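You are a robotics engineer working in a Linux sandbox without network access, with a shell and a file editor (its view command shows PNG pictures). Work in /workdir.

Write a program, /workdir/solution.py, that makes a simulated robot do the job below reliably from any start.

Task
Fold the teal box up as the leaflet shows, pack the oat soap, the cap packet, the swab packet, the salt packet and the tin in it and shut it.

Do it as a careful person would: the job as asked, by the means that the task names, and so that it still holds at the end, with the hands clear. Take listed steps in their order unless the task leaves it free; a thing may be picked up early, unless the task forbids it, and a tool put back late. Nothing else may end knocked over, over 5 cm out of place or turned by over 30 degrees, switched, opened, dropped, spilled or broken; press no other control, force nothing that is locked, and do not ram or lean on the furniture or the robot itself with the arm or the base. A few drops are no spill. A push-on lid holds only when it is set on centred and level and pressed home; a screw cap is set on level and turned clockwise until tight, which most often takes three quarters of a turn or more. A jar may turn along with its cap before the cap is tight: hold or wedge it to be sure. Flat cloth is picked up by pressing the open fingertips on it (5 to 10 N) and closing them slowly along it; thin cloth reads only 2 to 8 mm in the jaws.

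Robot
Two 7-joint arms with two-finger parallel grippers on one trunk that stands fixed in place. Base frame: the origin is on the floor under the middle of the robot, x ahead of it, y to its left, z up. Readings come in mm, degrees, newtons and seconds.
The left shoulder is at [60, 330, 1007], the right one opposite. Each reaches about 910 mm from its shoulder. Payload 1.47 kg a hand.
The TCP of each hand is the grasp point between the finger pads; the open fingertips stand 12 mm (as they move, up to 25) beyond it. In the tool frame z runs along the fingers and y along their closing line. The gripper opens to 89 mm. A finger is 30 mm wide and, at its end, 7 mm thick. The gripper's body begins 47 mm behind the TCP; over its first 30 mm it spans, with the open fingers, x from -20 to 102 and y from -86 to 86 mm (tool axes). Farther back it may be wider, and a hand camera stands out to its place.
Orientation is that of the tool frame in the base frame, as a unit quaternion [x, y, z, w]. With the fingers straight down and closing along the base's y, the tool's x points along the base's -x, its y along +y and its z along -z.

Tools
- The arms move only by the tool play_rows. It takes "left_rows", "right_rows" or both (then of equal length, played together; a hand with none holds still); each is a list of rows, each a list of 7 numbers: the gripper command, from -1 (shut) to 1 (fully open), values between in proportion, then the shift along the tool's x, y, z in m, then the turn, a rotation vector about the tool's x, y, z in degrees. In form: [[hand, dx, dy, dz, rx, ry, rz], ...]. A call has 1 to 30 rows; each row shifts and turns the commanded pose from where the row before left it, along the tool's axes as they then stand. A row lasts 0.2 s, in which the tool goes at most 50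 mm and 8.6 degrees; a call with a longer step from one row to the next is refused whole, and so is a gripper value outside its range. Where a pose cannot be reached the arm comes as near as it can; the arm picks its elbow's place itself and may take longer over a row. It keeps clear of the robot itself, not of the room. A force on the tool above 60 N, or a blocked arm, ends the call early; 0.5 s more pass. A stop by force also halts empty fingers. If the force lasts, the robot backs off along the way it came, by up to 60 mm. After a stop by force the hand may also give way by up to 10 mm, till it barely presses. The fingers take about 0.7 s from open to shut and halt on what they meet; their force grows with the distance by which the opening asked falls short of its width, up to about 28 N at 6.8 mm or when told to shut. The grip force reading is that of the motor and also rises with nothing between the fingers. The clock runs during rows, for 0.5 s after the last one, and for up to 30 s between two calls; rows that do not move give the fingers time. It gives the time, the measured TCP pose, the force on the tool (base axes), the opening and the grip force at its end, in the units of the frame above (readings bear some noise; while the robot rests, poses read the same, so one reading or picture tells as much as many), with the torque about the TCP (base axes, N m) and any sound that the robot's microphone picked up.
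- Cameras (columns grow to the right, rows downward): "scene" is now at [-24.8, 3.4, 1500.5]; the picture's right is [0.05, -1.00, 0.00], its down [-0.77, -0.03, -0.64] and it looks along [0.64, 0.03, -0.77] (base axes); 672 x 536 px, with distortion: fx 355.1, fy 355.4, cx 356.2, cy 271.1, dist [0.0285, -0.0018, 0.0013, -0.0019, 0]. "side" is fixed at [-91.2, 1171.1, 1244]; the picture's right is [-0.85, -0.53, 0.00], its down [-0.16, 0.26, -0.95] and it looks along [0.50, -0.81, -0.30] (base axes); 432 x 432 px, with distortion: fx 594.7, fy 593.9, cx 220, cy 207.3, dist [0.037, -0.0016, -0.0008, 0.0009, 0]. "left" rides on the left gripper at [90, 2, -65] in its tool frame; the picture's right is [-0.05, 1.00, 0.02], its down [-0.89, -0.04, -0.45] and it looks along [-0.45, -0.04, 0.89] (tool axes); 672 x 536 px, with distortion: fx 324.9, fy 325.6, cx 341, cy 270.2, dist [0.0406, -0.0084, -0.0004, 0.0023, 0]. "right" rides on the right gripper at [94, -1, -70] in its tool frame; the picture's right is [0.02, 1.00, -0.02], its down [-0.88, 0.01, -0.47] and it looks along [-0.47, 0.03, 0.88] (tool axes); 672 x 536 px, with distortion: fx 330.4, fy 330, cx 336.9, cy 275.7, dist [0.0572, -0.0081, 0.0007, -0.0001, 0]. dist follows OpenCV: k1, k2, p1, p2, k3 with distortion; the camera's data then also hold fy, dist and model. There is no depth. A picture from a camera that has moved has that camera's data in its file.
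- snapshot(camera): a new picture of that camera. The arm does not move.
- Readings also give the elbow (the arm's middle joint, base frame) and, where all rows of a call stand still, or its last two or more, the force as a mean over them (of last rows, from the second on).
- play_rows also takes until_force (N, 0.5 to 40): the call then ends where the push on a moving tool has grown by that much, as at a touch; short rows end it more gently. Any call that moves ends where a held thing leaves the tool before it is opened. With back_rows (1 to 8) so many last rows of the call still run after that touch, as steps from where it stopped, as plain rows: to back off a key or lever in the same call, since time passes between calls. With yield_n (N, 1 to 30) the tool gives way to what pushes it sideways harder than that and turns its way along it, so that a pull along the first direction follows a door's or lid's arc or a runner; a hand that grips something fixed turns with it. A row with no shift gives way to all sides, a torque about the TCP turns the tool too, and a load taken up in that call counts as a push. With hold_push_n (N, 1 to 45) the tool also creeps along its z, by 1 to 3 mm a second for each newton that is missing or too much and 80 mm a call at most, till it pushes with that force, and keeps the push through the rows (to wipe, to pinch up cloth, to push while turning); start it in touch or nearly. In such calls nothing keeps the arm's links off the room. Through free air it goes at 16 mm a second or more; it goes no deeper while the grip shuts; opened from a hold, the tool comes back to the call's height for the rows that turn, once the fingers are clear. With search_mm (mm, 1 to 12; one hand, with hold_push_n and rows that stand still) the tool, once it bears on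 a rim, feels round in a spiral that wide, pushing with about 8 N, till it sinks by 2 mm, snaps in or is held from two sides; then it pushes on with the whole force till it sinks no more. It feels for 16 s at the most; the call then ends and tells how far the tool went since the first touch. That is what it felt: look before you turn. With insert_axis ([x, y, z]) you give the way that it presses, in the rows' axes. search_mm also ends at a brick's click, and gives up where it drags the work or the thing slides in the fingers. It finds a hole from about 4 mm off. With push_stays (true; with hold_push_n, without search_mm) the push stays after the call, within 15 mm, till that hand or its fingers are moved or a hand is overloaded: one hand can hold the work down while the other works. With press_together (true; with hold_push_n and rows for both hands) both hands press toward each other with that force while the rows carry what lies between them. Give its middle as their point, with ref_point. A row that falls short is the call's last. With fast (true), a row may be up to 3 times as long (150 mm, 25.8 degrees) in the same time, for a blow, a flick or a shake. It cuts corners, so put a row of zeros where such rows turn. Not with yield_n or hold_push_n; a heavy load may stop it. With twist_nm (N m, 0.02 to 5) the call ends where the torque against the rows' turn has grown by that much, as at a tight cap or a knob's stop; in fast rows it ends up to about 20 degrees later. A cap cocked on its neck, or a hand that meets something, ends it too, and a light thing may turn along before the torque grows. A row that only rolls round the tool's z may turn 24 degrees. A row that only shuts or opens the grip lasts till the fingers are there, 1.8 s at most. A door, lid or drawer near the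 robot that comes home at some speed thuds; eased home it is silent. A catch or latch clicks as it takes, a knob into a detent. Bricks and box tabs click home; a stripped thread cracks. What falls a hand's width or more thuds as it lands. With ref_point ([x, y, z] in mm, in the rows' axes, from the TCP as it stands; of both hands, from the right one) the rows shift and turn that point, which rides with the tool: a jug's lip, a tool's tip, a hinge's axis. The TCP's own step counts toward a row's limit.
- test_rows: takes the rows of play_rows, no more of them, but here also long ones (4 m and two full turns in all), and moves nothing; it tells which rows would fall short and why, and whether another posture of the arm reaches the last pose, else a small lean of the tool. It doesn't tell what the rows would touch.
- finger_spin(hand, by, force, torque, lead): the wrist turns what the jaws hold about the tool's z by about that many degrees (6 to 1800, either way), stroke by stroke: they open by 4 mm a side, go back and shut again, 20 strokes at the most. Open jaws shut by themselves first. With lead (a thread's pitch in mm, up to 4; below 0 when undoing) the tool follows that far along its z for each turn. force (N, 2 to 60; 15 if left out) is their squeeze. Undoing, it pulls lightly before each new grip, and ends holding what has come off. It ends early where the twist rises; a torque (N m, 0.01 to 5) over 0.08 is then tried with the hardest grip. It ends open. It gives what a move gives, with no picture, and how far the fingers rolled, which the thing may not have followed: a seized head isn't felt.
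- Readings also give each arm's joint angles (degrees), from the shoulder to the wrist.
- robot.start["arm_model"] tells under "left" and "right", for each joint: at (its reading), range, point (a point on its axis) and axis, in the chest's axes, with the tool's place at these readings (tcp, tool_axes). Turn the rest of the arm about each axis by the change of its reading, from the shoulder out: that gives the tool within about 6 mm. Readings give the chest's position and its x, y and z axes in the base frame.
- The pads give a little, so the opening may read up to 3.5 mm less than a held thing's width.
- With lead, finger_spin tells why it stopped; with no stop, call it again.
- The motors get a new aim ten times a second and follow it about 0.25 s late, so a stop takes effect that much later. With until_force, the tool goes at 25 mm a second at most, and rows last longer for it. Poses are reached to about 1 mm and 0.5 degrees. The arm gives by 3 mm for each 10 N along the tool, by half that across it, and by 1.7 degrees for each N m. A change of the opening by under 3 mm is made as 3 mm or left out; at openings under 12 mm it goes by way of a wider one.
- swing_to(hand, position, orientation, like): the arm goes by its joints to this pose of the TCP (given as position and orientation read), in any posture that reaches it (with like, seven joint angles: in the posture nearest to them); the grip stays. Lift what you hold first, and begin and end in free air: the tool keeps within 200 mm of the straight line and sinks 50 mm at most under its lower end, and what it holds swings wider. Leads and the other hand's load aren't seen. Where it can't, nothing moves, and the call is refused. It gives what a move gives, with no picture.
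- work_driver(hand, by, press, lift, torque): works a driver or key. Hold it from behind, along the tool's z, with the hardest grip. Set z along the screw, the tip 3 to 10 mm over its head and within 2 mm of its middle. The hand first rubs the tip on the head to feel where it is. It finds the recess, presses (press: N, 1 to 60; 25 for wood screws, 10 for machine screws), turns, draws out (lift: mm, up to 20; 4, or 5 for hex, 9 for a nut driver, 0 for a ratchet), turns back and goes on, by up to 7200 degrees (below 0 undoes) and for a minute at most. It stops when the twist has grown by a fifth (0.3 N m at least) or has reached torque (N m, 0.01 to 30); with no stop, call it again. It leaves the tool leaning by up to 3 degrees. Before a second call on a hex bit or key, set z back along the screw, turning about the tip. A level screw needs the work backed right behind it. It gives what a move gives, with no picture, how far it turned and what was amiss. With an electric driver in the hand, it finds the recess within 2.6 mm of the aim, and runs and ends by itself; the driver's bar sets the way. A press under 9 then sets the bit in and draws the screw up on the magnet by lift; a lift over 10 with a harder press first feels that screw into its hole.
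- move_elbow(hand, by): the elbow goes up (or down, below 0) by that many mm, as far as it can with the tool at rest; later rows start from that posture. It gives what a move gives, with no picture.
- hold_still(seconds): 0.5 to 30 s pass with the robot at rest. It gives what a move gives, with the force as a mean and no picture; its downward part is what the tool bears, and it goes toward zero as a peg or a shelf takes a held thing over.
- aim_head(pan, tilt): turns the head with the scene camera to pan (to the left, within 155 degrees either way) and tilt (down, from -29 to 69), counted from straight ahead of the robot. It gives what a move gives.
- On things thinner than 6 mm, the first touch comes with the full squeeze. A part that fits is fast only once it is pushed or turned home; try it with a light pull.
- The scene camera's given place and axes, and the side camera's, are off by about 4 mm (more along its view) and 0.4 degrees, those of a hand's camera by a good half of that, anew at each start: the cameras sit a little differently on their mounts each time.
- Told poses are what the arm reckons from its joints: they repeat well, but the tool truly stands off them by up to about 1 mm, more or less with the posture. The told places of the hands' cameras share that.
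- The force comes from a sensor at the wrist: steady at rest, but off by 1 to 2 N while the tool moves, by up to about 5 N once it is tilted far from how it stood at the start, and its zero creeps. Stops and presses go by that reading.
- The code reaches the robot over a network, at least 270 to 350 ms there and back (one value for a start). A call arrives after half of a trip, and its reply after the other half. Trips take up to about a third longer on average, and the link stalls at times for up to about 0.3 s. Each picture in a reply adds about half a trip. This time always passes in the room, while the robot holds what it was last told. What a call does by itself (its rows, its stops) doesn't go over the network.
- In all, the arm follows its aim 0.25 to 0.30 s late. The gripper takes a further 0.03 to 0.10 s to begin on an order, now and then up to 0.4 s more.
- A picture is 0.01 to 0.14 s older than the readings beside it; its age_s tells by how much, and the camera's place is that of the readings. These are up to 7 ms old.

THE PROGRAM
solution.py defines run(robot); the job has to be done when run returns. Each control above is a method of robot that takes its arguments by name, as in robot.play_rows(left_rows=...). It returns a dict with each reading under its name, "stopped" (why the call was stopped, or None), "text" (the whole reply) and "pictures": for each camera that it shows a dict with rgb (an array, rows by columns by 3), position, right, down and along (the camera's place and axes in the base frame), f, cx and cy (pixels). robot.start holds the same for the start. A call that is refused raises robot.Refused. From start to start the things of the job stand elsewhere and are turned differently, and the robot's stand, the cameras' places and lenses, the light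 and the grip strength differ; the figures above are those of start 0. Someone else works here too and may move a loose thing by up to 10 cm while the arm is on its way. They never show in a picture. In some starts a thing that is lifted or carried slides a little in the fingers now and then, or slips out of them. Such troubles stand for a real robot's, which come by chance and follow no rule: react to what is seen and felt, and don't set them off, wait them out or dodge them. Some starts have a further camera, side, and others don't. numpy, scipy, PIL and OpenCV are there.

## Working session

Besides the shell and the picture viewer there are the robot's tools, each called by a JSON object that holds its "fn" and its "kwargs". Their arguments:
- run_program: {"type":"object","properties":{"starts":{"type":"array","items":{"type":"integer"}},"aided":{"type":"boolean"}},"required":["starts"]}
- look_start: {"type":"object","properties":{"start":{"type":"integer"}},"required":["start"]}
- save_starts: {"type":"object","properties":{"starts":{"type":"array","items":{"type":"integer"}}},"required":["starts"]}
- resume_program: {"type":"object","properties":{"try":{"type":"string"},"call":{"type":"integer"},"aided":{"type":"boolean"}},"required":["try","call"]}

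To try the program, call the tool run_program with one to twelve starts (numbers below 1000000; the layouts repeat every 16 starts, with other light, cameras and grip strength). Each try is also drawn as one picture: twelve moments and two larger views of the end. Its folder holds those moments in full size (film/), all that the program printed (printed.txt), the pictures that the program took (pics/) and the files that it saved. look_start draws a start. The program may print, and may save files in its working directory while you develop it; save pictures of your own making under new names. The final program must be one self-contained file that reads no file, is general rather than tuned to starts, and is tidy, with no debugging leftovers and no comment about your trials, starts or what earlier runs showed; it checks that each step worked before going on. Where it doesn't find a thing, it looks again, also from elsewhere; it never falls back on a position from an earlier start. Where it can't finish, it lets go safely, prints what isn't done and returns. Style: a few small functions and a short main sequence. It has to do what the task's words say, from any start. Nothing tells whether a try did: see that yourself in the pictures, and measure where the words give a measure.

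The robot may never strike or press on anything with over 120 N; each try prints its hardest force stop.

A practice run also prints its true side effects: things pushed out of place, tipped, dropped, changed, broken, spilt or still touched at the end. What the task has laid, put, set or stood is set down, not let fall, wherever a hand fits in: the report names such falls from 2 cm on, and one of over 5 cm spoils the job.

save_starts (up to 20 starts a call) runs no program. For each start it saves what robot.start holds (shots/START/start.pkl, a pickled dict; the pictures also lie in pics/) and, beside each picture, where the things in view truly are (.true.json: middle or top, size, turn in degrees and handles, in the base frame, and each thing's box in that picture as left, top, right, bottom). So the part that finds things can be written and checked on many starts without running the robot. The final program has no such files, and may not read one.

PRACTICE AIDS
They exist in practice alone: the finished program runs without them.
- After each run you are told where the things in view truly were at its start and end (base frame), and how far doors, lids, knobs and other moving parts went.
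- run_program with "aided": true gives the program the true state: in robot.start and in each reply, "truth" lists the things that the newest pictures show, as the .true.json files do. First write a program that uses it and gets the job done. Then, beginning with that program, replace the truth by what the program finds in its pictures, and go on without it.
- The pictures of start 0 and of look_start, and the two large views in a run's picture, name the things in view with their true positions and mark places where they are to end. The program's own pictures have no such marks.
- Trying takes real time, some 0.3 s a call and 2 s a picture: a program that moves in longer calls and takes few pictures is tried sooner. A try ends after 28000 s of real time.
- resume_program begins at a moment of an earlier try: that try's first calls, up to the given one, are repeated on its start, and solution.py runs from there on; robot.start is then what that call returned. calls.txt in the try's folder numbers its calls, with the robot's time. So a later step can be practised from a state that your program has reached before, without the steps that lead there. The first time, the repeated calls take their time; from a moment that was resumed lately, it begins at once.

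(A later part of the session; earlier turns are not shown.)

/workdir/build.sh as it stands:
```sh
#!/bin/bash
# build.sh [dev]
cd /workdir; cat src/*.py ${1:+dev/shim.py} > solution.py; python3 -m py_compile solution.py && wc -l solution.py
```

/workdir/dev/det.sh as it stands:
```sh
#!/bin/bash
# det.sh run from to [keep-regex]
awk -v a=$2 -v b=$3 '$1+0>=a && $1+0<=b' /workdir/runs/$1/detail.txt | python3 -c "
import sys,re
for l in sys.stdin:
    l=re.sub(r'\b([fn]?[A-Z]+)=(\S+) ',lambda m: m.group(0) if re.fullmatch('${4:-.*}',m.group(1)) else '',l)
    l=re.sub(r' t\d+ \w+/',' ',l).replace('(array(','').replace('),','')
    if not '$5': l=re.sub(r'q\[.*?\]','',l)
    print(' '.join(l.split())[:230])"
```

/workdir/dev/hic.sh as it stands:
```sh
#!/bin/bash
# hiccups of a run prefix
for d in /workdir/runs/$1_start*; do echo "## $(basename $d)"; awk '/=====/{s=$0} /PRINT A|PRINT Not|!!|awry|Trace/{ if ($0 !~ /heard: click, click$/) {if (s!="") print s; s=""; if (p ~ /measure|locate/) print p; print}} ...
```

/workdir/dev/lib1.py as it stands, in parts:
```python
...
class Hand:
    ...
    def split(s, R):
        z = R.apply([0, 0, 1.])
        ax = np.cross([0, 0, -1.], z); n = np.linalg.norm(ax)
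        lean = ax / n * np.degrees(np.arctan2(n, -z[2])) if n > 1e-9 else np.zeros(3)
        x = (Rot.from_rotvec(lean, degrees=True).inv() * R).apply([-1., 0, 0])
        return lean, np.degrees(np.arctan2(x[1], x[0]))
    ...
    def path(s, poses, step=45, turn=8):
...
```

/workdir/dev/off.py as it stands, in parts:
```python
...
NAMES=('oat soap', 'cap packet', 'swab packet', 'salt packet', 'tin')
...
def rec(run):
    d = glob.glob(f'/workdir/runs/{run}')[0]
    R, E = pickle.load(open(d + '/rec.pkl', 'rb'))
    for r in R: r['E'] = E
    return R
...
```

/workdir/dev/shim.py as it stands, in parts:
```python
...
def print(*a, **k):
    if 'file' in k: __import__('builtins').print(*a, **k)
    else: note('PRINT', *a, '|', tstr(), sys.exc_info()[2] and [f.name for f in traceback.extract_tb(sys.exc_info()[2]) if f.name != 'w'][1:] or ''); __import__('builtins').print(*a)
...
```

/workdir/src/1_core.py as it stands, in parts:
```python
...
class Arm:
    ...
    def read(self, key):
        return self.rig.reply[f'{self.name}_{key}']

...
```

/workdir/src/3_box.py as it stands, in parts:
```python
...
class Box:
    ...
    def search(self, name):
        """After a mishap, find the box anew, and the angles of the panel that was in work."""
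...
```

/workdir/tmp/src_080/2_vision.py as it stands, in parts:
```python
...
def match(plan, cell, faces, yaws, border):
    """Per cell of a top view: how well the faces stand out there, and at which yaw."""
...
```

{"fn": "run_program", "kwargs": {"starts": [304,305,306,308,310,312,313,315,316,318,319,333], "aided": true}}

```text
start 304: the simulator could not run this start; take another

start 305: the program ran to its end; ended at 1584 s after 712 calls; force stops 0; side effects: none; picture: runs/081_start305/film.png
truly, at the start (base frame, mm): teal box middle [609.0, -215.0, 746.0], turned -15.0 degrees; oat soap middle [825.0, 206.0, 755.0], turned 73.0 degrees; teal box inside top [609.0, -213.0, 747.0], turned -15.0 degrees; cap packet middle [539.0, -588.0, 754.0], turned -31.0 degrees; swab packet middle [454.0, -450.0, 754.0], turned 98.0 degrees; salt packet middle [597.0, 237.0, 755.0], turned -133.0 degrees; tin middle [754.0, -457.0, 755.0], turned -32.0 degrees; teal box left back ear middle [531.0, -77.0, 746.0], turned to 0.0 degrees (shut 90.0, open 0.0); teal box left lid wing middle [569.0, 32.0, 746.0], turned to 0.0 degrees (shut 90.0, open 0.0); teal box left front ear middle [473.0, -297.0, 746.0], turned to -0.0 degrees (shut 90.0, open 0.0); teal box left side middle [502.0, -186.0, 746.0], turned to -0.0 degrees (shut 90.0, open 0.0); teal box inner wall middle [565.0, -382.0, 746.0], turned to -0.0 degrees (shut 90.0, open 0.0); teal box back wall middle [638.0, -104.0, 746.0], turned to -0.0 degrees (shut 90.0, open 0.0); teal box wall top middle [572.0, -353.0, 746.0], turned to -0.0 degrees (shut 90.0, open 0.0); teal box lid middle [666.0, 3.0, 746.0], turned to 0.0 degrees (shut 90.0, open 0.0); teal box front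 wall middle [580.0, -325.0, 746.0], turned to -0.0 degrees (shut 90.0, open 0.0)
truly, at the end (base frame, mm): teal box middle [514.0, -119.0, 746.0], turned -5.0 degrees; oat soap middle [467.0, -146.0, 757.0], turned 85.0 degrees; teal box inside top [514.0, -118.0, 747.0], turned -5.0 degrees; cap packet middle [484.0, -68.0, 756.0], turned -95.0 degrees; swab packet middle [512.0, -146.0, 756.0], turned 85.0 degrees; salt packet middle [557.0, -152.0, 757.0], turned -95.0 degrees; tin middle [553.0, -73.0, 757.0], turned -110.0 degrees
truly, parts that move: teal box left back ear turns from 90 (shut) to 0 (open) degrees: 0 at the start, -44 to 165.7 on the way, 89.5 at the end; teal box left lid wing turns from 90 (shut) to 0 (open) degrees: 0 at the start, 0 to 163.3 on the way, 94.6 at the end; teal box left front ear turns from 90 (shut) to 0 (open) degrees: -0 at the start, -44.1 to 158.7 on the way, 89.6 at the end; teal box left side turns from 90 (shut) to 0 (open) degrees: -0 at the start, -0 to 153.8 on the way, 90.3 at the end; teal box inner wall turns from 90 (shut) to 0 (open) degrees: -0 at the start, -0 to 105.8 on the way, 91.6 at the end; teal box back wall turns from 90 (shut) to 0 (open) degrees: -0 at the start, -0.4 to 90.6 on the way, 87.8 at the end; teal box wall top turns from 90 (shut) to 0 (open) degrees: -0 at the start, -0.1 to 89.7 on the way, 87.7 at the end; teal box lid turns from 90 (shut) to 0 (open) degrees: 0 at the start, -1.5 to 92.4 on the way, 92.4 at the end
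A step went wrong: the jaws missed the tin.
The box is folded, packed and shut.

start 306: the simulator could not run this start; take another

start 308: the simulator could not run this start; take another

start 310: the simulator could not run this start; take another

start 312: the simulator could not run this start; take another

start 313: the program ran to its end; ended at 1167 s after 558 calls; force stops 0; side effects: none; picture: runs/081_start313/film.png
truly, at the start (base frame, mm): teal box middle [449.0, -39.0, 751.0], turned -33.0 degrees; oat soap middle [455.0, 338.0, 760.0], turned -133.0 degrees; teal box inside top [450.0, -38.0, 752.0], turned -33.0 degrees; cap packet middle [406.0, -273.0, 759.0], turned 86.0 degrees; swab packet middle [621.0, -317.0, 759.0], turned -74.0 degrees; salt packet middle [375.0, 253.0, 760.0], turned 125.0 degrees; tin middle [541.0, -389.0, 759.0], turned 123.0 degrees; teal box right front ear middle [479.0, -195.0, 751.0], turned to -0.0 degrees (shut 90.0, open 0.0); teal box inner wall middle [355.0, -183.0, 751.0], turned to -0.0 degrees (shut 90.0, open 0.0); teal box wall top middle [371.0, -159.0, 751.0], turned to -0.0 degrees (shut 90.0, open 0.0); teal box front wall middle [387.0, -135.0, 751.0], turned to -0.0 degrees (shut 90.0, open 0.0); teal box right side middle [542.0, -100.0, 751.0], turned to -0.0 degrees (shut 90.0, open 0.0); teal box left front ear middle [295.0, -74.0, 751.0], turned to -0.0 degrees (shut 90.0, open 0.0); teal box left back ear middle [419.0, 116.0, 751.0], turned to 0.0 degrees (shut 90.0, open 0.0); teal box left side middle [357.0, 22.0, 751.0], turned to -0.0 degrees (shut 90.0, open 0.0); teal box back wall middle [512.0, 56.0, 751.0], turned to -0.0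 degrees (shut 90.0, open 0.0)
truly, at the end (base frame, mm): teal box middle [417.0, -121.0, 751.0], turned -1.0 degrees; oat soap middle [440.0, 406.0, 760.0], turned -132.0 degrees; teal box inside top [417.0, -120.0, 752.0], turned -1.0 degrees; cap packet middle [404.0, -443.0, 759.0], turned 86.0 degrees; swab packet middle [564.0, -575.0, 759.0], turned -75.0 degrees; salt packet middle [571.0, 415.0, 760.0], turned 125.0 degrees; tin middle [544.0, -444.0, 759.0], turned 123.0 degrees; teal box wall top middle [415.0, -241.0, 796.0], turned to 37.8 degrees (shut 90.0, open 0.0); teal box inner wall middle [416.0, -218.0, 810.0], turned to 62.9 degrees (shut 90.0, open 0.0)
truly, parts that move: teal box right front ear turns from 90 (shut) to 0 (open) degrees: -0 at the start, -28.8 to 163 on the way, 89.1 at the end; teal box inner wall turns from 90 (shut) to 0 (open) degrees: -0 at the start, -0 to 112.8 on the way, 62.9 at the end; teal box wall top turns from 90 (shut) to 0 (open) degrees: -0 at the start, -0 to 88.3 on the way, 37.8 at the end; teal box front wall turns from 90 (shut) to 0 (open) degrees: -0 at the start, -0 to 90.9 on the way, 51.9 at the end; teal box right side turns from 90 (shut) to 0 (open) degrees: -0 at the start, -0 to 150.5 on the way, 88.4 at the end; teal box left front ear turns from 90 (shut) to 0 (open) degrees: -0 at the start, -45.3 to 159.7 on the way, 89.4 at the end; teal box left back ear turns from 90 (shut) to 0 (open) degrees: 0 at the start, -45.2 to 154.2 on the way, 87.7 at the end; teal box left side turns from 90 (shut) to 0 (open) degrees: -0 at the start, -0 to 154 on the way, 90 at the end
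A step went wrong: stopped in row 26 (right hand): the held thing left the tool; the commanded pose is now the measured one.
A step went wrong: stopped in row 30 (right hand): the held thing left the tool; the commanded pose is now the measured one.
A step went wrong: the front wall sprang back too far.
A step went wrong: the front wall sprang back too far.
A step went wrong: the front wall sprang back too far.
Not done: roll over the inner wall, fold up the far wing, fold up the near wing, fold up the flap, touch up the far wing, touch up the near wing, swing up the back wall, pack the cap packet, pack the tin, pack the swab packet, pack the oat soap, pack the salt packet, check on the cap packet, check on the tin, check on the swab packet, check on the oat soap, check on the salt packet, look over the box, shut the lid

start 315: the program ran to its end; ended at 1587 s after 746 calls; force stops 0; side effects: none; picture: runs/081_start315/film.png
truly, at the start (base frame, mm): teal box middle [623.0, -165.0, 747.0], turned -11.0 degrees; oat soap middle [715.0, -483.0, 757.0], turned 41.0 degrees; teal box inside top [623.0, -164.0, 748.0], turned -11.0 degrees; cap packet middle [649.0, 335.0, 755.0], turned 110.0 degrees; swab packet middle [434.0, -415.0, 755.0], turned 84.0 degrees; salt packet middle [518.0, 259.0, 756.0], turned -10.0 degrees; tin middle [492.0, -392.0, 755.0], turned 41.0 degrees; teal box left front ear middle [493.0, -255.0, 747.0], turned to -0.0 degrees (shut 90.0, open 0.0); teal box left lid wing middle [569.0, 79.0, 747.0], turned to 0.0 degrees (shut 90.0, open 0.0); teal box left back ear middle [537.0, -32.0, 747.0], turned to 0.0 degrees (shut 90.0, open 0.0); teal box left side middle [515.0, -143.0, 747.0], turned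 to -0.0 degrees (shut 90.0, open 0.0); teal box inner wall middle [589.0, -334.0, 747.0], turned to -0.0 degrees (shut 90.0, open 0.0); teal box wall top middle [595.0, -306.0, 747.0], turned to -0.0 degrees (shut 90.0, open 0.0); teal box front wall middle [601.0, -277.0, 747.0], turned to -0.0 degrees (shut 90.0, open 0.0); teal box lid middle [667.0, 55.0, 747.0], turned to 0.0 degrees (shut 90.0, open 0.0); teal box lid flap middle [688.0, 160.0, 747.0], turned to 0.0 degrees (shut 90.0, open 0.0)
truly, at the end (base frame, mm): teal box middle [534.0, -122.0, 747.0], turned -5.0 degrees; oat soap middle [483.0, -144.0, 759.0], turned 84.0 degrees; teal box inside top [534.0, -121.0, 748.0], turned -5.0 degrees; cap packet middle [504.0, -69.0, 757.0], turned -95.0 degrees; swab packet middle [532.0, -149.0, 757.0], turned 85.0 degrees; salt packet middle [577.0, -154.0, 758.0], turned -95.0 degrees; tin middle [575.0, -77.0, 757.0], turned -35.0 degrees
truly, parts that move: teal box left front ear turns from 90 (shut) to 0 (open) degrees: -0 at the start, -42.7 to 157.4 on the way, 89.6 at the end; teal box left lid wing turns from 90 (shut) to 0 (open) degrees: 0 at the start, 0 to 161.2 on the way, 93.5 at the end; teal box left back ear turns from 90 (shut) to 0 (open) degrees: 0 at the start, -42.6 to 165.4 on the way, 89.5 at the end; teal box left side turns from 90 (shut) to 0 (open) degrees: -0 at the start, -0 to 153.5 on the way, 89.9 at the end; teal box inner wall turns from 90 (shut) to 0 (open) degrees: -0 at the start, -0 to 105.4 on the way, 91.1 at the end; teal box wall top turns from 90 (shut) to 0 (open) degrees: -0 at the start, -0 to 92.8 on the way, 88.2 at the end; teal box front wall turns from 90 (shut) to 0 (open) degrees: -0 at the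 start, -0 to 90.7 on the way, 89.5 at the end; teal box lid turns from 90 (shut) to 0 (open) degrees: 0 at the start, -1.3 to 92.8 on the way, 92.8 at the end
A step went wrong: stopped in row 22 (left hand): the held thing left the tool; the commanded pose is now the measured one.
A step went wrong: stopped in row 29 (left hand): the held thing left the tool; the commanded pose is now the measured one.
The box is folded, packed and shut.

start 316: the program ran to its end; ended at 1496 s after 719 calls; force stops 0; side effects: none; picture: runs/081_start316/film.png
truly, at the start (base frame, mm): teal box middle [436.0, -2.0, 747.0], turned 2.0 degrees; oat soap middle [665.0, -271.0, 756.0], turned 60.0 degrees; teal box inside top [436.0, -1.0, 748.0], turned 2.0 degrees; cap packet middle [547.0, 392.0, 755.0], turned 48.0 degrees; swab packet middle [532.0, -316.0, 755.0], turned 29.0 degrees; salt packet middle [751.0, -38.0, 755.0], turned 144.0 degrees; tin middle [474.0, 375.0, 755.0], turned 161.0 degrees; teal box inner wall middle [440.0, -175.0, 747.0], turned to -0.0 degrees (shut 90.0, open 0.0); teal box wall top middle [440.0, -146.0, 747.0], turned to -0.0 degrees (shut 90.0, open 0.0); teal box front wall middle [439.0, -116.0, 747.0], turned to -0.0 degrees (shut 90.0, open 0.0); teal box lid middle [430.0, 222.0, 747.0], turned to 0.0 degrees (shut 90.0, open 0.0); teal box left lid wing middle [328.0, 224.0, 747.0], turned to 0.0 degrees (shut 90.0, open 0.0); teal box left front ear middle [329.0, -119.0, 747.0], turned to -0.0 degrees (shut 90.0, open 0.0); teal box back wall middle [433.0, 112.0, 747.0], turned to -0.0 degrees (shut 90.0, open 0.0); teal box lid flap middle [427.0, 329.0, 747.0], turned to 0.0 degrees (shut 90.0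, open 0.0); teal box right lid wing middle [531.0, 229.0, 747.0], turned to 0.0 degrees (shut 90.0, open 0.0)
truly, at the end (base frame, mm): teal box middle [442.0, -114.0, 747.0], turned 3.0 degrees; oat soap middle [398.0, -140.0, 758.0], turned 92.0 degrees; teal box inside top [442.0, -113.0, 748.0], turned 3.0 degrees; cap packet middle [406.0, -64.0, 757.0], turned -87.0 degrees; swab packet middle [443.0, -143.0, 757.0], turned -87.0 degrees; salt packet middle [486.0, -140.0, 757.0], turned 93.0 degrees; tin middle [475.0, -63.0, 757.0], turned -13.0 degrees
truly, parts that move: teal box inner wall turns from 90 (shut) to 0 (open) degrees: -0 at the start, -0 to 104.2 on the way, 90.8 at the end; teal box wall top turns from 90 (shut) to 0 (open) degrees: -0 at the start, -0.3 to 99.1 on the way, 88.5 at the end; teal box front wall turns from 90 (shut) to 0 (open) degrees: -0 at the start, -0 to 90.8 on the way, 89.5 at the end; teal box lid turns from 90 (shut) to 0 (open) degrees: 0 at the start, -1.4 to 92.3 on the way, 92.3 at the end; teal box left lid wing turns from 90 (shut) to 0 (open) degrees: 0 at the start, 0 to 162.4 on the way, 95.1 at the end; teal box left front ear turns from 90 (shut) to 0 (open) degrees: -0 at the start, -49.2 to 161.8 on the way, 89.6 at the end; teal box back wall turns from 90 (shut) to 0 (open) degrees: -0 at the start, -0.1 to 90.6 on the way, 88.3 at the end; teal box lid flap turns from 90 (shut) to 0 (open) degrees: 0 at the start, 0 to 101.1 on the way, 87.6 at the end
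A step went wrong: stopped in row 6 (left hand): the held thing left the tool; the commanded pose is now the measured one.
The box is folded, packed and shut.

start 318: the program ran to its end; ended at 1923 s after 885 calls; force stops 1, the hardest at 60 N; side effects: none; picture: runs/081_start318/film.png
truly, at the start (base frame, mm): teal box middle [544.0, -126.0, 739.0], turned 3.0 degrees; oat soap middle [416.0, -421.0, 748.0], turned 135.0 degrees; teal box inside top [544.0, -125.0, 740.0], turned 3.0 degrees; cap packet middle [542.0, -418.0, 747.0], turned 0.0 degrees; swab packet middle [804.0, 201.0, 748.0], turned -177.0 degrees; salt packet middle [411.0, 268.0, 748.0], turned 91.0 degrees; tin middle [647.0, -289.0, 749.0], turned -101.0 degrees; teal box left front ear middle [439.0, -245.0, 739.0], turned to -0.0 degrees (shut 90.0, open 0.0); teal box inner wall middle [552.0, -299.0, 739.0], turned to 0.0 degrees (shut 90.0, open 0.0); teal box wall top middle [551.0, -270.0, 739.0], turned to 0.0 degrees (shut 90.0, open 0.0); teal box front wall middle [549.0, -240.0, 739.0], turned to -0.0 degrees (shut 90.0, open 0.0); teal box left side middle [434.0, -131.0, 739.0], turned to -0.0 degrees (shut 90.0, open 0.0); teal box right front ear middle [659.0, -235.0, 739.0], turned to 0.0 degrees (shut 90.0, open 0.0); teal box left back ear middle [429.0, -18.0, 739.0], turned to 0.0 degrees (shut 90.0, open 0.0); teal box left lid wing middle [432.0, 97.0, 739.0], turned to 0.0 degrees (shut 90.0, open 0.0); teal box back wall middle [539.0, -12.0, 739.0], turned to -0.0 degrees (shut 90.0, open 0.0)
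truly, at the end (base frame, mm): teal box middle [413.0, -124.0, 739.0], turned -6.0 degrees; oat soap middle [368.0, -143.0, 750.0], turned -96.0 degrees; teal box inside top [413.0, -123.0, 740.0], turned -6.0 degrees; cap packet middle [383.0, -69.0, 749.0], turned -6.0 degrees; swab packet middle [413.0, -150.0, 750.0], turned 84.0 degrees; salt packet middle [454.0, -152.0, 750.0], turned 84.0 degrees; tin middle [456.0, -74.0, 750.0], turned -153.0 degrees
truly, parts that move: teal box left front ear turns from 90 (shut) to 0 (open) degrees: -0 at the start, -44.1 to 159.2 on the way, 89.6 at the end; teal box inner wall turns from 90 (shut) to 0 (open) degrees: 0 at the start, 0 to 104.8 on the way, 90.8 at the end; teal box wall top turns from 90 (shut) to 0 (open) degrees: 0 at the start, -0.2 to 90.9 on the way, 88.4 at the end; teal box front wall turns from 90 (shut) to 0 (open) degrees: -0 at the start, -0 to 90.8 on the way, 89.5 at the end; teal box left side turns from 90 (shut) to 0 (open) degrees: -0 at the start, -0 to 153.7 on the way, 90 at the end; teal box right front ear turns from 90 (shut) to 0 (open) degrees: 0 at the start, -27.7 to 163.4 on the way, 89.6 at the end; teal box left back ear turns from 90 (shut) to 0 (open) degrees: 0 at the start, -44 to 156.1 on the way, 89.6 at the end; teal box left lid wing turns from 90 (shut) to 0 (open) degrees: 0 at the start, 0 to 160.9 on the way, 94.4 at the end
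A step went wrong: the jaws missed the cap packet.
A step went wrong: stopped in row 6 (right hand): the force on the tool passed its limit at 60 N (the readings are from after the stop); the commanded pose is now the measured one.
A step went wrong: stopped in row 7 (right hand): the held thing left the tool; the commanded pose is now the measured one.
A step went wrong: stopped in row 3 (left hand): the held thing left the tool; the commanded pose is now the measured one.
A step went wrong: stopped in row 21 (left hand): the held thing left the tool; the commanded pose is now the measured one.
The box is folded, packed and shut.

start 319: the simulator could not run this start; take another

start 333: the program ran to its end; ended at 1597 s after 750 calls; force stops 0; side effects: none; picture: runs/081_start333/film.png
truly, at the start (base frame, mm): teal box middle [440.0, 8.0, 739.0], turned 14.0 degrees; oat soap middle [486.0, -340.0, 748.0], turned -137.0 degrees; teal box inside top [440.0, 9.0, 740.0], turned 14.0 degrees; cap packet middle [366.0, -318.0, 747.0], turned -11.0 degrees; swab packet middle [604.0, -259.0, 746.0], turned 96.0 degrees; salt packet middle [518.0, 385.0, 748.0], turned -41.0 degrees; tin middle [381.0, 299.0, 750.0], turned 75.0 degrees; teal box right lid wing middle [482.0, 255.0, 739.0], turned to 0.0 degrees (shut 90.0, open 0.0); teal box right back ear middle [519.0, 145.0, 739.0], turned to 0.0 degrees (shut 90.0, open 0.0); teal box lid middle [384.0, 226.0, 739.0], turned to -0.0 degrees (shut 90.0, open 0.0); teal box back wall middle [412.0, 119.0, 739.0], turned to -0.0 degrees (shut 90.0, open 0.0); teal box right side middle [548.0, 36.0, 739.0], turned to -0.0 degrees (shut 90.0, open 0.0); teal box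 lid flap middle [358.0, 329.0, 739.0], turned to 0.0 degrees (shut 90.0, open 0.0); teal box left front ear middle [362.0, -130.0, 739.0], turned to -0.0 degrees (shut 90.0, open 0.0); teal box inner wall middle [484.0, -159.0, 739.0], turned to -0.0 degrees (shut 90.0, open 0.0); teal box left lid wing middle [285.0, 204.0, 739.0], turned to 0.0 degrees (shut 90.0, open 0.0)
truly, at the end (base frame, mm): teal box middle [391.0, -121.0, 739.0], turned -2.0 degrees; oat soap middle [345.0, -145.0, 750.0], turned -92.0 degrees; teal box inside top [391.0, -120.0, 740.0], turned -2.0 degrees; cap packet middle [359.0, -69.0, 749.0], turned -3.0 degrees; swab packet middle [390.0, -148.0, 748.0], turned 88.0 degrees; salt packet middle [435.0, -147.0, 750.0], turned -91.0 degrees; tin middle [429.0, -70.0, 750.0], turned -121.0 degrees
truly, parts that move: teal box right lid wing turns from 90 (shut) to 0 (open) degrees: 0 at the start, 0 to 160.5 on the way, 93.8 at the end; teal box right back ear turns from 90 (shut) to 0 (open) degrees: 0 at the start, -28.2 to 152.3 on the way, 89.6 at the end; teal box lid turns from 90 (shut) to 0 (open) degrees: -0 at the start, -1.4 to 91.4 on the way, 91.4 at the end; teal box back wall turns from 90 (shut) to 0 (open) degrees: -0 at the start, -0.3 to 90.5 on the way, 89.9 at the end; teal box right side turns from 90 (shut) to 0 (open) degrees: -0 at the start, -0 to 150.4 on the way, 89.3 at the end; teal box lid flap turns from 90 (shut) to 0 (open) degrees: 0 at the start, 0 to 103.5 on the way, 88.8 at the end; teal box left front ear turns from 90 (shut) to 0 (open) degrees: -0 at the start, -40.4 to 166.9 on the way, 89.6 at the end; teal box inner wall turns from 90 (shut) to 0 (open) degrees: -0 at the start, -0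 to 100.8 on the way, 91.9 at the end
A step went wrong: the fingers found nothing to press on.
The box is folded, packed and shut.
```

```bash
cd /workdir; ls -la runs | tail -16; df -h /workdir /tmp | cat; free -g; dev/hic.sh 081 230 | head -90
```

```text
drwxr-xr-x   4 agent agent 4096 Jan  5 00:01 080_start245
drwxr-xr-x   4 agent agent 4096 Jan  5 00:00 080_start247
drwxr-xr-x   4 agent agent 4096 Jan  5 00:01 080_start250
drwxr-xr-x   4 agent agent 4096 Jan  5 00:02 080_start253
drwxr-xr-x   4 agent agent 4096 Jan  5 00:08 081_start304
drwxr-xr-x   4 agent agent 4096 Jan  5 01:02 081_start305
drwxr-xr-x   4 agent agent 4096 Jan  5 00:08 081_start306
drwxr-xr-x   4 agent agent 4096 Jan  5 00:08 081_start308
drwxr-xr-x   4 agent agent 4096 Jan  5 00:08 081_start310
drwxr-xr-x   4 agent agent 4096 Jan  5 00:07 081_start312
drwxr-xr-x   4 agent agent 4096 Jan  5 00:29 081_start313
drwxr-xr-x   4 agent agent 4096 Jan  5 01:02 081_start315
drwxr-xr-x   4 agent agent 4096 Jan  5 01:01 081_start316
drwxr-xr-x   4 agent agent 4096 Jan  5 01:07 081_start318
drwxr-xr-x   4 agent agent 4096 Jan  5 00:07 081_start319
drwxr-xr-x   4 agent agent 4096 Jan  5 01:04 081_start333
Filesystem      Size  Used Avail Use% Mounted on
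/dev/vda        252G   11G   71G  13% /
/dev/vda        252G   11G   71G  13% /
               total        used        free      shared  buff/cache   available
Mem:               3           0           3           0           0           3
Swap:              0           0           0
## 081_start304
[547] ===== pack oat soap
[558] PRINT the oat soap has moved. | fW=93 FL=50 ['pack', 'move_thing', 'move_thing', 'pick_up']
## 081_start305
[465] ===== pack tin
[479] PRINT the jaws missed the tin. | fS=89 fFE=90 FW=90 WT=88 IW=92 nFE=90 ['pack', 'move_thing', 'move_thing', 'pick_up']
[509] grasp awry 42 10 room 30 [ 0.   0.  17.4] 64
[561] ===== pack oat soap
[567] grasp awry 63 20 room 30 [ 0.   0.  13.9] 85
## 081_start306
[536] ===== pack swab packet
[540] grasp awry 36 25 room 30 [ 0.   0.  17.9] 58
## 081_start308
[485] ===== pack cap packet
[496]   !! ['move_thing', 'pick_up'] heard: crack
## 081_start310
[475] ===== pack cap packet
[485]   !! ['move_thing', 'pick_up'] heard: crack
## 081_start312
[513] ===== pack swab packet
[519] grasp awry 74 40 room 30 [ 0.   0.  11.1] 89
## 081_start313
[326] ===== roll_over inner wall
[329]   !! ['persist', 'roll_over'] stopped in row 26 (right hand): the held thing left the tool
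[329]   !! ['persist', 'roll_over'] stopped in row 26 (right hand): the held thing left the tool
[329] PRINT stopped in row 26 (right hand): the held thing left the tool. | fS=88 fFE=90 fBE=90 FW=85 WT=69 IW=58 nS=91 nFE=91 nBE=89 ['roll_over', 'follow', 'follow']
[329] PRINT stopped in row 26 (right hand): the held thing left the tool. | fS=88 fFE=90 fBE=90 FW=85 WT=69 IW=58 nS=91 nFE=91 nBE=89 ['roll_over', 'follow', 'follow']
[332]   !! ['withdraw', 'rise'] stopped in row 7 (right hand): the held thing left the tool
[381] locate 0.0 512 [ 0.1 -0.2] -0.0 err [-0.2  4.8  0.2] 0.5 0
[384]   !! ['persist', 'roll_over'] stopped in row 30 (right hand): the held thing left the tool
[384]   !! ['persist', 'roll_over'] stopped in row 30 (right hand): the held thing left the tool
[384] PRINT stopped in row 30 (right hand): the held thing left the tool. | fS=88 fFE=90 fBE=89 FW=88 WT=54 IW=95 BW=3 nS=91 nFE=90 nBE=88 ['roll_over', 'follow', 'follow']
[435] measure front wall 52.5 | fS=88 fFE=89 fBE=89 FW=52 WT=37 IW=62 BW=5 nS=90 nFE=90 nBE=88
[435] PRINT the front wall sprang back too far. | fS=88 fFE=89 fBE=89 FW=52 WT=37 IW=62 BW=5 nS=90 nFE=90 nBE=88 ['roll_over', 'check']
[484] measure front wall 51.0 | fS=88 fFE=89 fBE=89 FW=52 WT=37 IW=62 BW=4 nS=90 nFE=90 nBE=88
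[484] PRINT the front wall sprang back too far. | fS=88 fFE=89 fBE=89 FW=52 WT=37 IW=62 BW=4 nS=90 nFE=90 nBE=88 ['roll_over', 'check']
[549] measure front wall 49.5 | fS=88 fFE=89 fBE=89 FW=52 WT=38 IW=63 BW=4 nS=90 nFE=89 nBE=88
[549] PRINT the front wall sprang back too far. | fS=88 fFE=89 fBE=89 FW=52 WT=38 IW=63 BW=4 nS=90 nFE=89 nBE=88 ['roll_over', 'check']
[549] PRINT Not done: roll over the inner wall, fold up the far wing, fold up the near wing, fold up the flap, touch up the far wing, touch up the near wing, swing up the back wall, pack the cap packet, pack the tin, pack the swab
## 081_start315
[455] ===== pack cap packet
[467]   !! ['move_thing', 'carry'] stopped in row 22 (left hand): the held thing left the tool
[467]   !! ['move_thing', 'carry'] stopped in row 22 (left hand): the held thing left the tool
[470] PRINT stopped in row 22 (left hand): the held thing left the tool. | fS=89 fBE=93 BW=31 fW=95 FL=50 nBE=95 nW=94 ['pack', 'move_thing', 'move_thing', 'carry', 'follow', 'follow']
[500] grasp awry 50 5 room 30 [ 0.   0.  16.2] 72
[598] ===== pack salt packet
[610]   !! ['move_thing', 'carry'] stopped in row 29 (left hand): the held thing left the tool
[610]   !! ['move_thing', 'carry'] stopped in row 29 (left hand): the held thing left the tool
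[613] PRINT stopped in row 29 (left hand): the held thing left the tool. | fS=89 fBE=93 BW=31 fW=95 FL=50 nBE=95 nW=94 ['pack', 'move_thing', 'move_thing', 'carry', 'follow', 'follow']
## 081_start316
[42] ===== clear_away tin
[52]   !! ['move_thing', 'carry'] stopped in row 6 (left hand): the held thing left the tool
[52]   !! ['move_thing', 'carry'] stopped in row 6 (left hand): the held thing left the tool
[55] PRINT stopped in row 6 (left hand): the held thing left the tool. |  ['clear_away', 'move_thing', 'move_thing', 'carry', 'follow', 'follow']
[599] ===== pack salt packet
[603] grasp awry 56 15 room 30 [ 0.   0.  15.1] 78
## 081_start318
[25] ===== clear_away cap packet
[39] PRINT the jaws missed the cap packet. |  ['clear_away', 'move_thing', 'move_thing', 'pick_up']
[289] ===== square_up near side
[292]   !! ['persist', 'square_up'] stopped in row 6 (right hand): the force on the tool passed its limit at 60 N (the readings are from after the stop)
[292]   !! ['persist', 'square_up'] stopped in row 6 (right hand): the force on the tool passed its limit at 60 N (the readings are from after the stop)
[292] PRINT stopped in row 6 (right hand): the force on the tool passed its limit at 60 N (the readings are from after the stop). | fS=88 fFE=94 fBE=88 nS=91 nFE=91 nBE=89 ['square_up', 'follow', 'follow']
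[377] ===== roll_over inner wall
[381]   !! ['persist', 'roll_over'] stopped in row 7 (right hand): the held thing left the tool
[381]   !! ['persist', 'roll_over'] stopped in row 7 (right hand): the held thing left the tool
[381] PRINT stopped in row 7 (right hand): the held thing left the tool. | fS=88 fFE=90 fBE=88 FW=89 WT=87 IW=81 nS=90 nFE=90 nBE=89 ['roll_over', 'follow', 'follow']
[639] ===== pack swab packet
[645] grasp awry 33 15 room 30 [ 0.   0.  18.1] 55
[664]   !! ['move_thing', 'carry'] stopped in row 3 (left hand): the held thing left the tool
[664]   !! ['move_thing', 'carry'] stopped in row 3 (left hand): the held thing left the tool
[667] PRINT stopped in row 3 (left hand): the held thing left the tool. | fBE=88 BW=30 fW=95 FL=49 nBE=89 nW=94 ['pack', 'move_thing', 'move_thing', 'carry', 'follow', 'follow']
[734] ===== pack salt packet
[746]   !! ['move_thing', 'carry'] stopped in row 21 (left hand): the held thing left the tool
[746]   !! ['move_thing', 'carry'] stopped in row 21 (left hand): the held thing left the tool
[749] PRINT stopped in row 21 (left hand): the held thing left the tool. | fS=89 fBE=88 BW=30 fW=95 FL=49 nS=90 nBE=89 nW=94 ['pack', 'move_thing', 'move_thing', 'carry', 'follow', 'follow']
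## 081_start319
[56] ===== clear_away salt packet
[62] grasp awry 56 10 room 30 [ 0.   0.  15.1] 78
[457] ===== pack cap packet
[469]   !! ['move_thing', 'carry'] stopped in row 12 (right hand): the held thing left the tool
[469]   !! ['move_thing', 'carry'] stopped in row 12 (right hand): the held thing left the tool
[472] PRINT stopped in row 12 (right hand): the held thing left the tool. | fS=90 fFE=90 fBE=94 FW=90 WT=88 IW=91 BW=31 fW=96 nS=90 nFE=90 ['pack', 'move_thing', 'move_thing', 'carry', 'follow', 'follow']
[537] ===== pack swab packet
[543] grasp awry 74 45 room 30 [ 0.   0.  11.1] 89
## 081_start333
[669] ===== shut lid
[680] PRINT the fingers found nothing to press on. | fS=89 fFE=90 FW=90 WT=87 IW=92 FL=48 nS=89 nFE=90 nBE=90 ['shut', 'hold_ridge', 'press']
```

```bash
cd /workdir && for s in 304 306 308 310 312 319; do ls -la --time-style=full-iso runs/081_start$s | awk 'NR>3{print $5,substr($7,1,8),$9}' | tr '\n' ';'; echo; tail -1 runs/081_start$s/detail.txt | cut -c1-100; done; grep -l crack runs/*/log.txt; dev/det.sh 081_start308 490 503 'x'; dev/det.sh 081_start310 480 492 x; grep -h 'found cap' runs/081_start30[48]/log.txt runs/081_start310/log.txt
```

```text
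36864 00:35:06 .link;74663 00:34:57 detail.txt;6219 00:31:29 log.txt;12288 00:35:05 pics;43 00:30:58 printed.txt;67676 00:08:18 solution.py;
600 t1268 find_thing/look_down_at R [-77.5 -2.4 275.8] F[-0.9 -0.5 0.3] g89 q[42, -25, 10, 132, -24,
36864 00:36:46 .link;71017 00:36:39 detail.txt;5647 00:31:37 log.txt;12288 00:36:43 pics;0 00:08:52 printed.txt;67676 00:08:51 solution.py;
568 t1267 find_thing/look_down_at R [-38.6 -22.4 275.6] F[0.1 0.7 0.5] g88 q[31, -24, 2, 137, -22, 4
36864 00:36:02 .link;70691 00:35:25 detail.txt;5711 00:31:59 log.txt;12288 00:35:49 pics;0 00:08:53 printed.txt;67676 00:08:52 solution.py;
562 t1216 find_thing/look_down_at L [114.9 512.7 276.6] F[ 0. -0.4 0.1] g89 q[-9, 4, 4, 110, 0, 38, 
36864 00:32:00 .link;77454 00:31:59 detail.txt;6770 00:31:57 log.txt;12288 00:32:00 pics;0 00:08:17 printed.txt;67676 00:08:17 solution.py;
622 t1254 find_thing/look_down_at L [-75. 6.7 275.6] F[ 0.2 0.1 -0.5] g89 q[51, -26, 6, 132, -24, 81
36864 00:31:59 .link;77248 00:31:58 detail.txt;6621 00:31:55 log.txt;12288 00:31:59 pics;0 00:07:42 printed.txt;67676 00:07:41 solution.py;
612 t1276 find_thing/look_down_at R [-42.2 -15.9 276.8] F[-0.7 0.5 1.1] g89 q[31, -26, 6, 137, -23, 
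36864 00:56:47 .link;74935 00:56:47 detail.txt;6689 00:56:47 log.txt;12288 00:31:58 pics;125 00:27:55 printed.txt;67676 00:07:43 solution.py;
[600 t1286] found oat soap 1.0 [  1.4  -0.8 -10.9] [-48.9 -26.6  -0.8] 91
runs/081_start308/log.txt
runs/081_start310/log.txt
490 look_down_at R [ -48.1 -352.7 276.4] F[-1. 0.1 -0.4] g89 [ 0.3, 0.8, -0. ] 0.8, 0)
492 pick_up R [ -36.5 -390.8 60.3] F[-0.6 0.7 -0.5] g73 [ 0.3, 0.8, -0. ] 0.8, 0)
494 feel_to R [ -37. -391.3 0.8] F[-0.9 0.1 -0.6] g73 [ 0.3, 0.8, -0. ] 0.8, 0)
495 pick_up R [ -37. -391.4 1.2] F[-0.6 0.4 0.2] g48 [ 0.3, 0.8, -0. ] 0.8, 0)
496 pick_up R [ -36.4 -390.7 1.6] F[-1.6 0.6 2.4] g45 [ 0.3, 0.8, -0. ] 0.8, 0)
497 carry R [ -36.8 -390.3 31.2] F[-0.6 0.8 -0.8] g44 [ 0.3, 0.8, -0. ] 0.8, 0)
498 carry R [-35.5 51.3 68.3] F[-0.8 0.7 -0.5] g44 [ 0.3, 0.8, -0. ] 0.8, 0)
499 set_down R [-35.6 51.7 3.2] F[-0.6 0.4 -0.1] g44 [ 0.3, 0.8, -0. ] 0.8, 0)
500 set_down R [-35.5 50.6 3.1] F[-0.6 0.4 -0.3] g53 [-2.7, 0.4, -0. ] 0.8, 0)
501 set_down R [-35. 50.9 63.4] F[-0.7 0.4 -0.3] g53 [-2.7, 0.4, -0. ] 0.8, 0)
502 rise R [-35.8 50.4 261.6] F[-0.8 0.3 -1. ] g53 [-2.7, 0.4, -0. ] 0.8, 0)
503 settle R [-74.6 38.6 276.1] F[-1. 0.4 -0.3] g53 [-2.7, 0.4, -0. ] 0.8, 0)
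480 look_down_at L [ 115.8 -301.2 276.1] F[ 0.4 0.2 -0.7] g89 [ 0.8, 0.9, -0.3] -0.1, 0)
482 pick_up L [ 148.4 -323.4 61.6] F[ 0.4 -0. -0.4] g69 [ 0.8, 0.9, -0.3] -0.1, 0)
484 feel_to L [ 147.7 -323.3 1.2] F[0.3 0.1 0. ] g69 [ 0.8, 0.9, -0.3] -0.1, 0)
485 pick_up L [ 148. -323.4 2. ] F[ 0.7 -0.2 2. ] g45 [ 0.8, 0.9, -0.3] -0.1, 0)
486 carry L [ 147.8 -323. 31.4] F[ 0.3 -0.3 -0.8] g45 [ 0.8, 0.9, -0.3] -0.1, 0)
487 carry L [40.2 50.1 68.7] F[0.2 0.1 0. ] g45 [ 0.8, 0.9, -0.3] -0.1, 0)
488 carry L [-36.7 49.8 68.3] F[-0.1 0. -0.2] g45 [ 0.8, 0.9, -0.3] -0.1, 0)
489 set_down L [-36.8 49.9 3.9] F[-0.1 -0.2 0.6] g45 [ 0.8, 0.9, -0.3] -0.1, 0)
490 set_down L [-36.8 49.9 3.9] F[ 0.3 0.1 -0.2] g54 [-2.2, 1. , -0.3] -0.1, 0)
491 set_down L [-37. 50.1 64.4] F[ 0.3 0.4 -0.5] g54 [-2.2, 1. , -0.3] -0.1, 0)
492 rise L [-37.6 49.3 261.6] F[ 0.1 0.1 -0.4] g54 [-2.2, 1. , -0.3] -0.1, 0)
[29 t71] found cap packet 0.91 [-0.3  1.2 -8.7] [-154.3 -376.7   -0.8] -69
[43 t100] found cap packet 0.91 [-0.9  0.8 -8.7] [-215.9 -423.1   -0.8] -69
[481 t1012] found cap packet 0.9 [-0.9  0.8 -8.7] [ 153.7 -327.7   -0.8] -40
[496 t1048] found cap packet 0.97 [ -0.2  -1.1 -10.7] [-37.9  47.8  -0.8] -1
[29 t76] found cap packet 0.99 [-0.1  0.7 -8.8] [-193.9 -153.1   -0.8] -15
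[43 t105] found cap packet 0.99 [-0.2 -0.2 -8.8] [-204.2 -294.1   -0.8] -15
[491 t1050] found cap packet 0.98 [-0.2 -0.2 -8.8] [ -36.8 -391.3   -0.8] 0
[506 t1088] found cap packet 0.99 [ -0.4   0.3 -10.8] [-39.5  51.1  -0.8] 3
[29 t68] found cap packet 0.92 [ 1.6 -2.  -8.5] [ -30.8 -286.1   -0.8] 77
[43 t95] found cap packet 0.92 [ 4.3 -0.1 -8.5] [ -80.5 -355.1   -0.8] -13
[481 t968] found cap packet 0.93 [ 3.6 -0.8 -8.5] [ 148.8 -322.6   -0.8] -43
[496 t1004] found cap packet 0.99 [  2.7  -0.8 -10.5] [-37.8  52.8  -0.8] -1
[602 t1228] found cap packet 1.0 [  1.7  -2.1 -10.5] [-35.3  54.3  -0.8] -1
```

```bash
cd /workdir; cat > tmp/t.py <<'E'
import glob,re
for d in sorted(glob.glob('/workdir/runs/07[68]_start*')+glob.glob('/workdir/runs/08*_start*')):
    out=[];name=''
    L=open(d+'/detail.txt').read().split('\n')
    cur=[]
    for l in L:
        if m:=re.search(r'===== \w+ (.*)',l): name=m[1]
        if 'pick_up/feel_to' in l: cur=[name[:3]+':'+re.search(r' g(\d+)',l)[1]]; out.append(cur)
        elif 'move_thing/pick_up' in l and cur is not None and len(cur): cur.append(re.search(r' g(\d+)',l)[1])
        elif 'crack' in l: cur.append('CRACK')
        elif re.match(r'\d+ t',l): cur=[]
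    print(d[-12:],' | '.join(' '.join(c) for c in out if c[0].startswith('cap')))
E
python3 tmp/t.py
```

```text
076_start208 cap:72 46 43 39 36 | cap:72 50 | cap:73 50
076_start210 cap:72 50 | cap:72 50
076_start211 cap:72 50 | cap:72 50
076_start212 cap:73 50 | cap:73 50
076_start213 cap:72 50 | cap:72 50
076_start214 cap:72 50 | cap:69 50
076_start216 cap:72 49 | cap:69 49
076_start217 cap:72 50
076_start219 cap:72 49
076_start220 cap:69 48 | cap:69 48
076_start222 cap:72 49 | cap:72 49
078_start212 cap:73 50 | cap:73 50
078_start217 cap:72 50 | cap:72 50
078_start220 cap:72 49 | cap:68 48
078_start226 cap:72 49 | cap:73 48
078_start230 cap:72 50 | cap:72 50
078_start233 cap:72 50 | cap:72 50 | cap:72 50
080_start212 cap:73 50 | cap:72 50
080_start230 cap:72 50 | cap:72 50
080_start241 cap:72 46 43 39 36 | cap:72 49
080_start243 cap:72 50 | cap:73 49
080_start245 cap:72 49 | cap:72 49
080_start247 cap:72 50 | cap:73 50
080_start250 cap:72 50 | cap:72 50
080_start253 cap:71 49 | cap:69 49 | cap:63 50
081_start304 cap:72 50 | cap:72 50
081_start305 cap:72 50
081_start306 cap:73 49 | cap:72 49
081_start308 cap:72 48 | cap:73 48 CRACK 45
081_start310 cap:72 48 | cap:69 CRACK 45
081_start312 cap:72 49 | cap:73 49
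081_start313 cap:72 49
081_start315 cap:72 50 | cap:72 50 | cap:72 50
081_start316 cap:72 49 | cap:72 49
081_start318 cap:72 46 43 39 36 | cap:73 50
081_start319 cap:72 49 | cap:72 50
081_start333 cap:72 50 | cap:72 50
```

```bash
cd /workdir; cat > tmp/t.py <<'E'
exec(open('/workdir/dev/off.py').read())
import os
for d in sorted(glob.glob('/workdir/runs/08*_start*')):
    if not os.path.exists(d+'/rec.pkl'): continue
    R=rec(os.path.basename(d)); T=R[0]['truth']
    print(d[-12:],[T[n]['size'] for n in NAMES if n in T])
print(T['cap packet'], T['tin']); print(R[5]['reply'].keys())
E
python3 tmp/t.py; cat dev/res.py
```

```text
080_start212 [[60.0, 40.0, 20.0], [50.0, 50.0, 18.0], [71.0, 32.0, 18.0], [53.0, 38.0, 21.0], [48.0, 48.0, 20.0]]
080_start230 [[63.0, 43.0, 20.0], [50.0, 50.0, 18.0], [78.0, 35.0, 18.0], [59.0, 42.0, 21.0], [44.0, 44.0, 20.0]]
080_start241 [[63.0, 43.0, 19.0], [50.0, 50.0, 18.0], [70.0, 31.0, 17.0], [59.0, 42.0, 19.0], [45.0, 45.0, 19.0]]
080_start243 [[66.0, 45.0, 19.0], [50.0, 50.0, 18.0], [80.0, 36.0, 18.0], [57.0, 41.0, 19.0], [44.0, 44.0, 18.0]]
080_start245 [[65.0, 44.0, 21.0], [50.0, 50.0, 18.0], [74.0, 33.0, 19.0], [54.0, 38.0, 20.0], [47.0, 47.0, 18.0]]
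080_start247 [[67.0, 45.0, 20.0], [50.0, 50.0, 18.0], [72.0, 32.0, 17.0], [56.0, 40.0, 20.0], [48.0, 48.0, 21.0]]
080_start250 [[65.0, 44.0, 19.0], [50.0, 50.0, 18.0], [81.0, 36.0, 19.0], [52.0, 37.0, 21.0], [47.0, 47.0, 19.0]]
080_start253 [[58.0, 39.0, 21.0], [50.0, 50.0, 18.0], [76.0, 34.0, 17.0], [55.0, 39.0, 21.0], [42.0, 42.0, 20.0]]
081_start305 [[63.0, 43.0, 19.0], [50.0, 50.0, 18.0], [70.0, 31.0, 17.0], [59.0, 42.0, 19.0], [45.0, 45.0, 19.0]]
081_start313 [[62.0, 42.0, 21.0], [50.0, 50.0, 18.0], [77.0, 34.0, 18.0], [57.0, 41.0, 21.0], [48.0, 48.0, 20.0]]
081_start315 [[59.0, 40.0, 21.0], [50.0, 50.0, 18.0], [81.0, 36.0, 18.0], [60.0, 43.0, 20.0], [45.0, 45.0, 19.0]]
081_start316 [[62.0, 42.0, 21.0], [50.0, 50.0, 18.0], [76.0, 34.0, 19.0], [58.0, 42.0, 19.0], [43.0, 43.0, 18.0]]
081_start318 [[65.0, 44.0, 20.0], [50.0, 50.0, 18.0], [73.0, 33.0, 19.0], [58.0, 42.0, 20.0], [46.0, 46.0, 20.0]]
081_start333 [[58.0, 39.0, 21.0], [50.0, 50.0, 18.0], [76.0, 34.0, 17.0], [55.0, 39.0, 21.0], [42.0, 42.0, 20.0]]
{'name': 'cap packet', 'centre': [366.0, -318.0, 747.0], 'size': [50.0, 50.0, 18.0], 'yaw': -11.0, 'tilt': 0, 'foot_top_z': [738.0, 756.0], 'n': 8} {'name': 'tin', 'centre': [381.0, 299.0, 750.0], 'size': [42.0, 42.0, 20.0], 'yaw': 75.0, 'tilt': 0, 'foot_top_z': [740.0, 760.0], 'n': 8}
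dict_keys(['stopped', 't', 'left_position', 'left_orientation', 'left_force', 'left_mean force', 'left_wrist_torque', 'left_finger_gap', 'left_grasp_force', 'left_joint angles', 'left_elbow', 'right_position', 'right_orientation', 'right_force', 'right_mean force', 'right_wrist_torque', 'right_finger_gap', 'right_grasp_force', 'right_joint angles', 'right_elbow', 'chest position', 'chest axes', 'head pan, tilt'])
# res.py RUN CALL codefile : solution.py = src + shim + stub that goes on from that call
import sys,pickle,glob,subprocess,numpy as np
run,call,code=sys.argv[1],int(sys.argv[2]),open(sys.argv[3]).read()
R,E=pickle.load(open(f'/workdir/runs/{run}/rec.pkl','rb'))[:2]
ok=[r for r in R if r['box']]
r=([r for r in ok if r['n']>call] or ok[-1:])[0]
b=([x for x in ok if x['n']<=call] or [r])[-1]
def lit(x):
    if isinstance(x,np.ndarray): return f'np.array({x.tolist()})'
    if isinstance(x,dict): return '{'+', '.join(f'{k!r}: {lit(v)}' for k,v in x.items())+'}'
    if isinstance(x,(tuple,list)): return '('+''.join(lit(v)+', ' for v in x)+')'
    return repr(x.item() if isinstance(x,np.generic) else x)
subprocess.run(['/workdir/build.sh','dev'])
s=r.get('site')
open('/workdir/solution.py','a').write(f'''
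def run(robot):
    G['spy'] = robot = Spy(robot); robot.n = {call}; G['rig'] = rig = Rig(robot)
    for k, v in {lit(E)}.items(): rig.camera_errors[k][:] = v
    G['box'] = box = Box(rig, {f"Site(Frame(*{lit(s[0])}), {lit(s[1])}, Frame(*{lit(s[2])}), Frame(*{lit(s[3])}), {lit(s[4])})" if s else None}, Frame(*{lit(r['box'][0])})); box.angles.update({lit(b['box'][1])})
    def go_on(first, last=None):
        P = plan(box); N = [f.__name__ + ' ' + n for f, n in P]
        for step, name in P[N.index(first):last and N.index(last) + 1]: persist(robot, partial(step, box, name), partial(resume, box, name))
    for arm in rig.arms:
        if arm.gap < 15: arm.gap = 0
        if np.linalg.norm(arm.force()) > 3: arm.tcp = arm.tcp - arm.give(arm.force())
    try:
'''+''.join('        '+l+'\n' for l in code.strip().split('\n'))+'''    except Exception: note(traceback.format_exc()[-700:], tstr())
    finish()
''')
```

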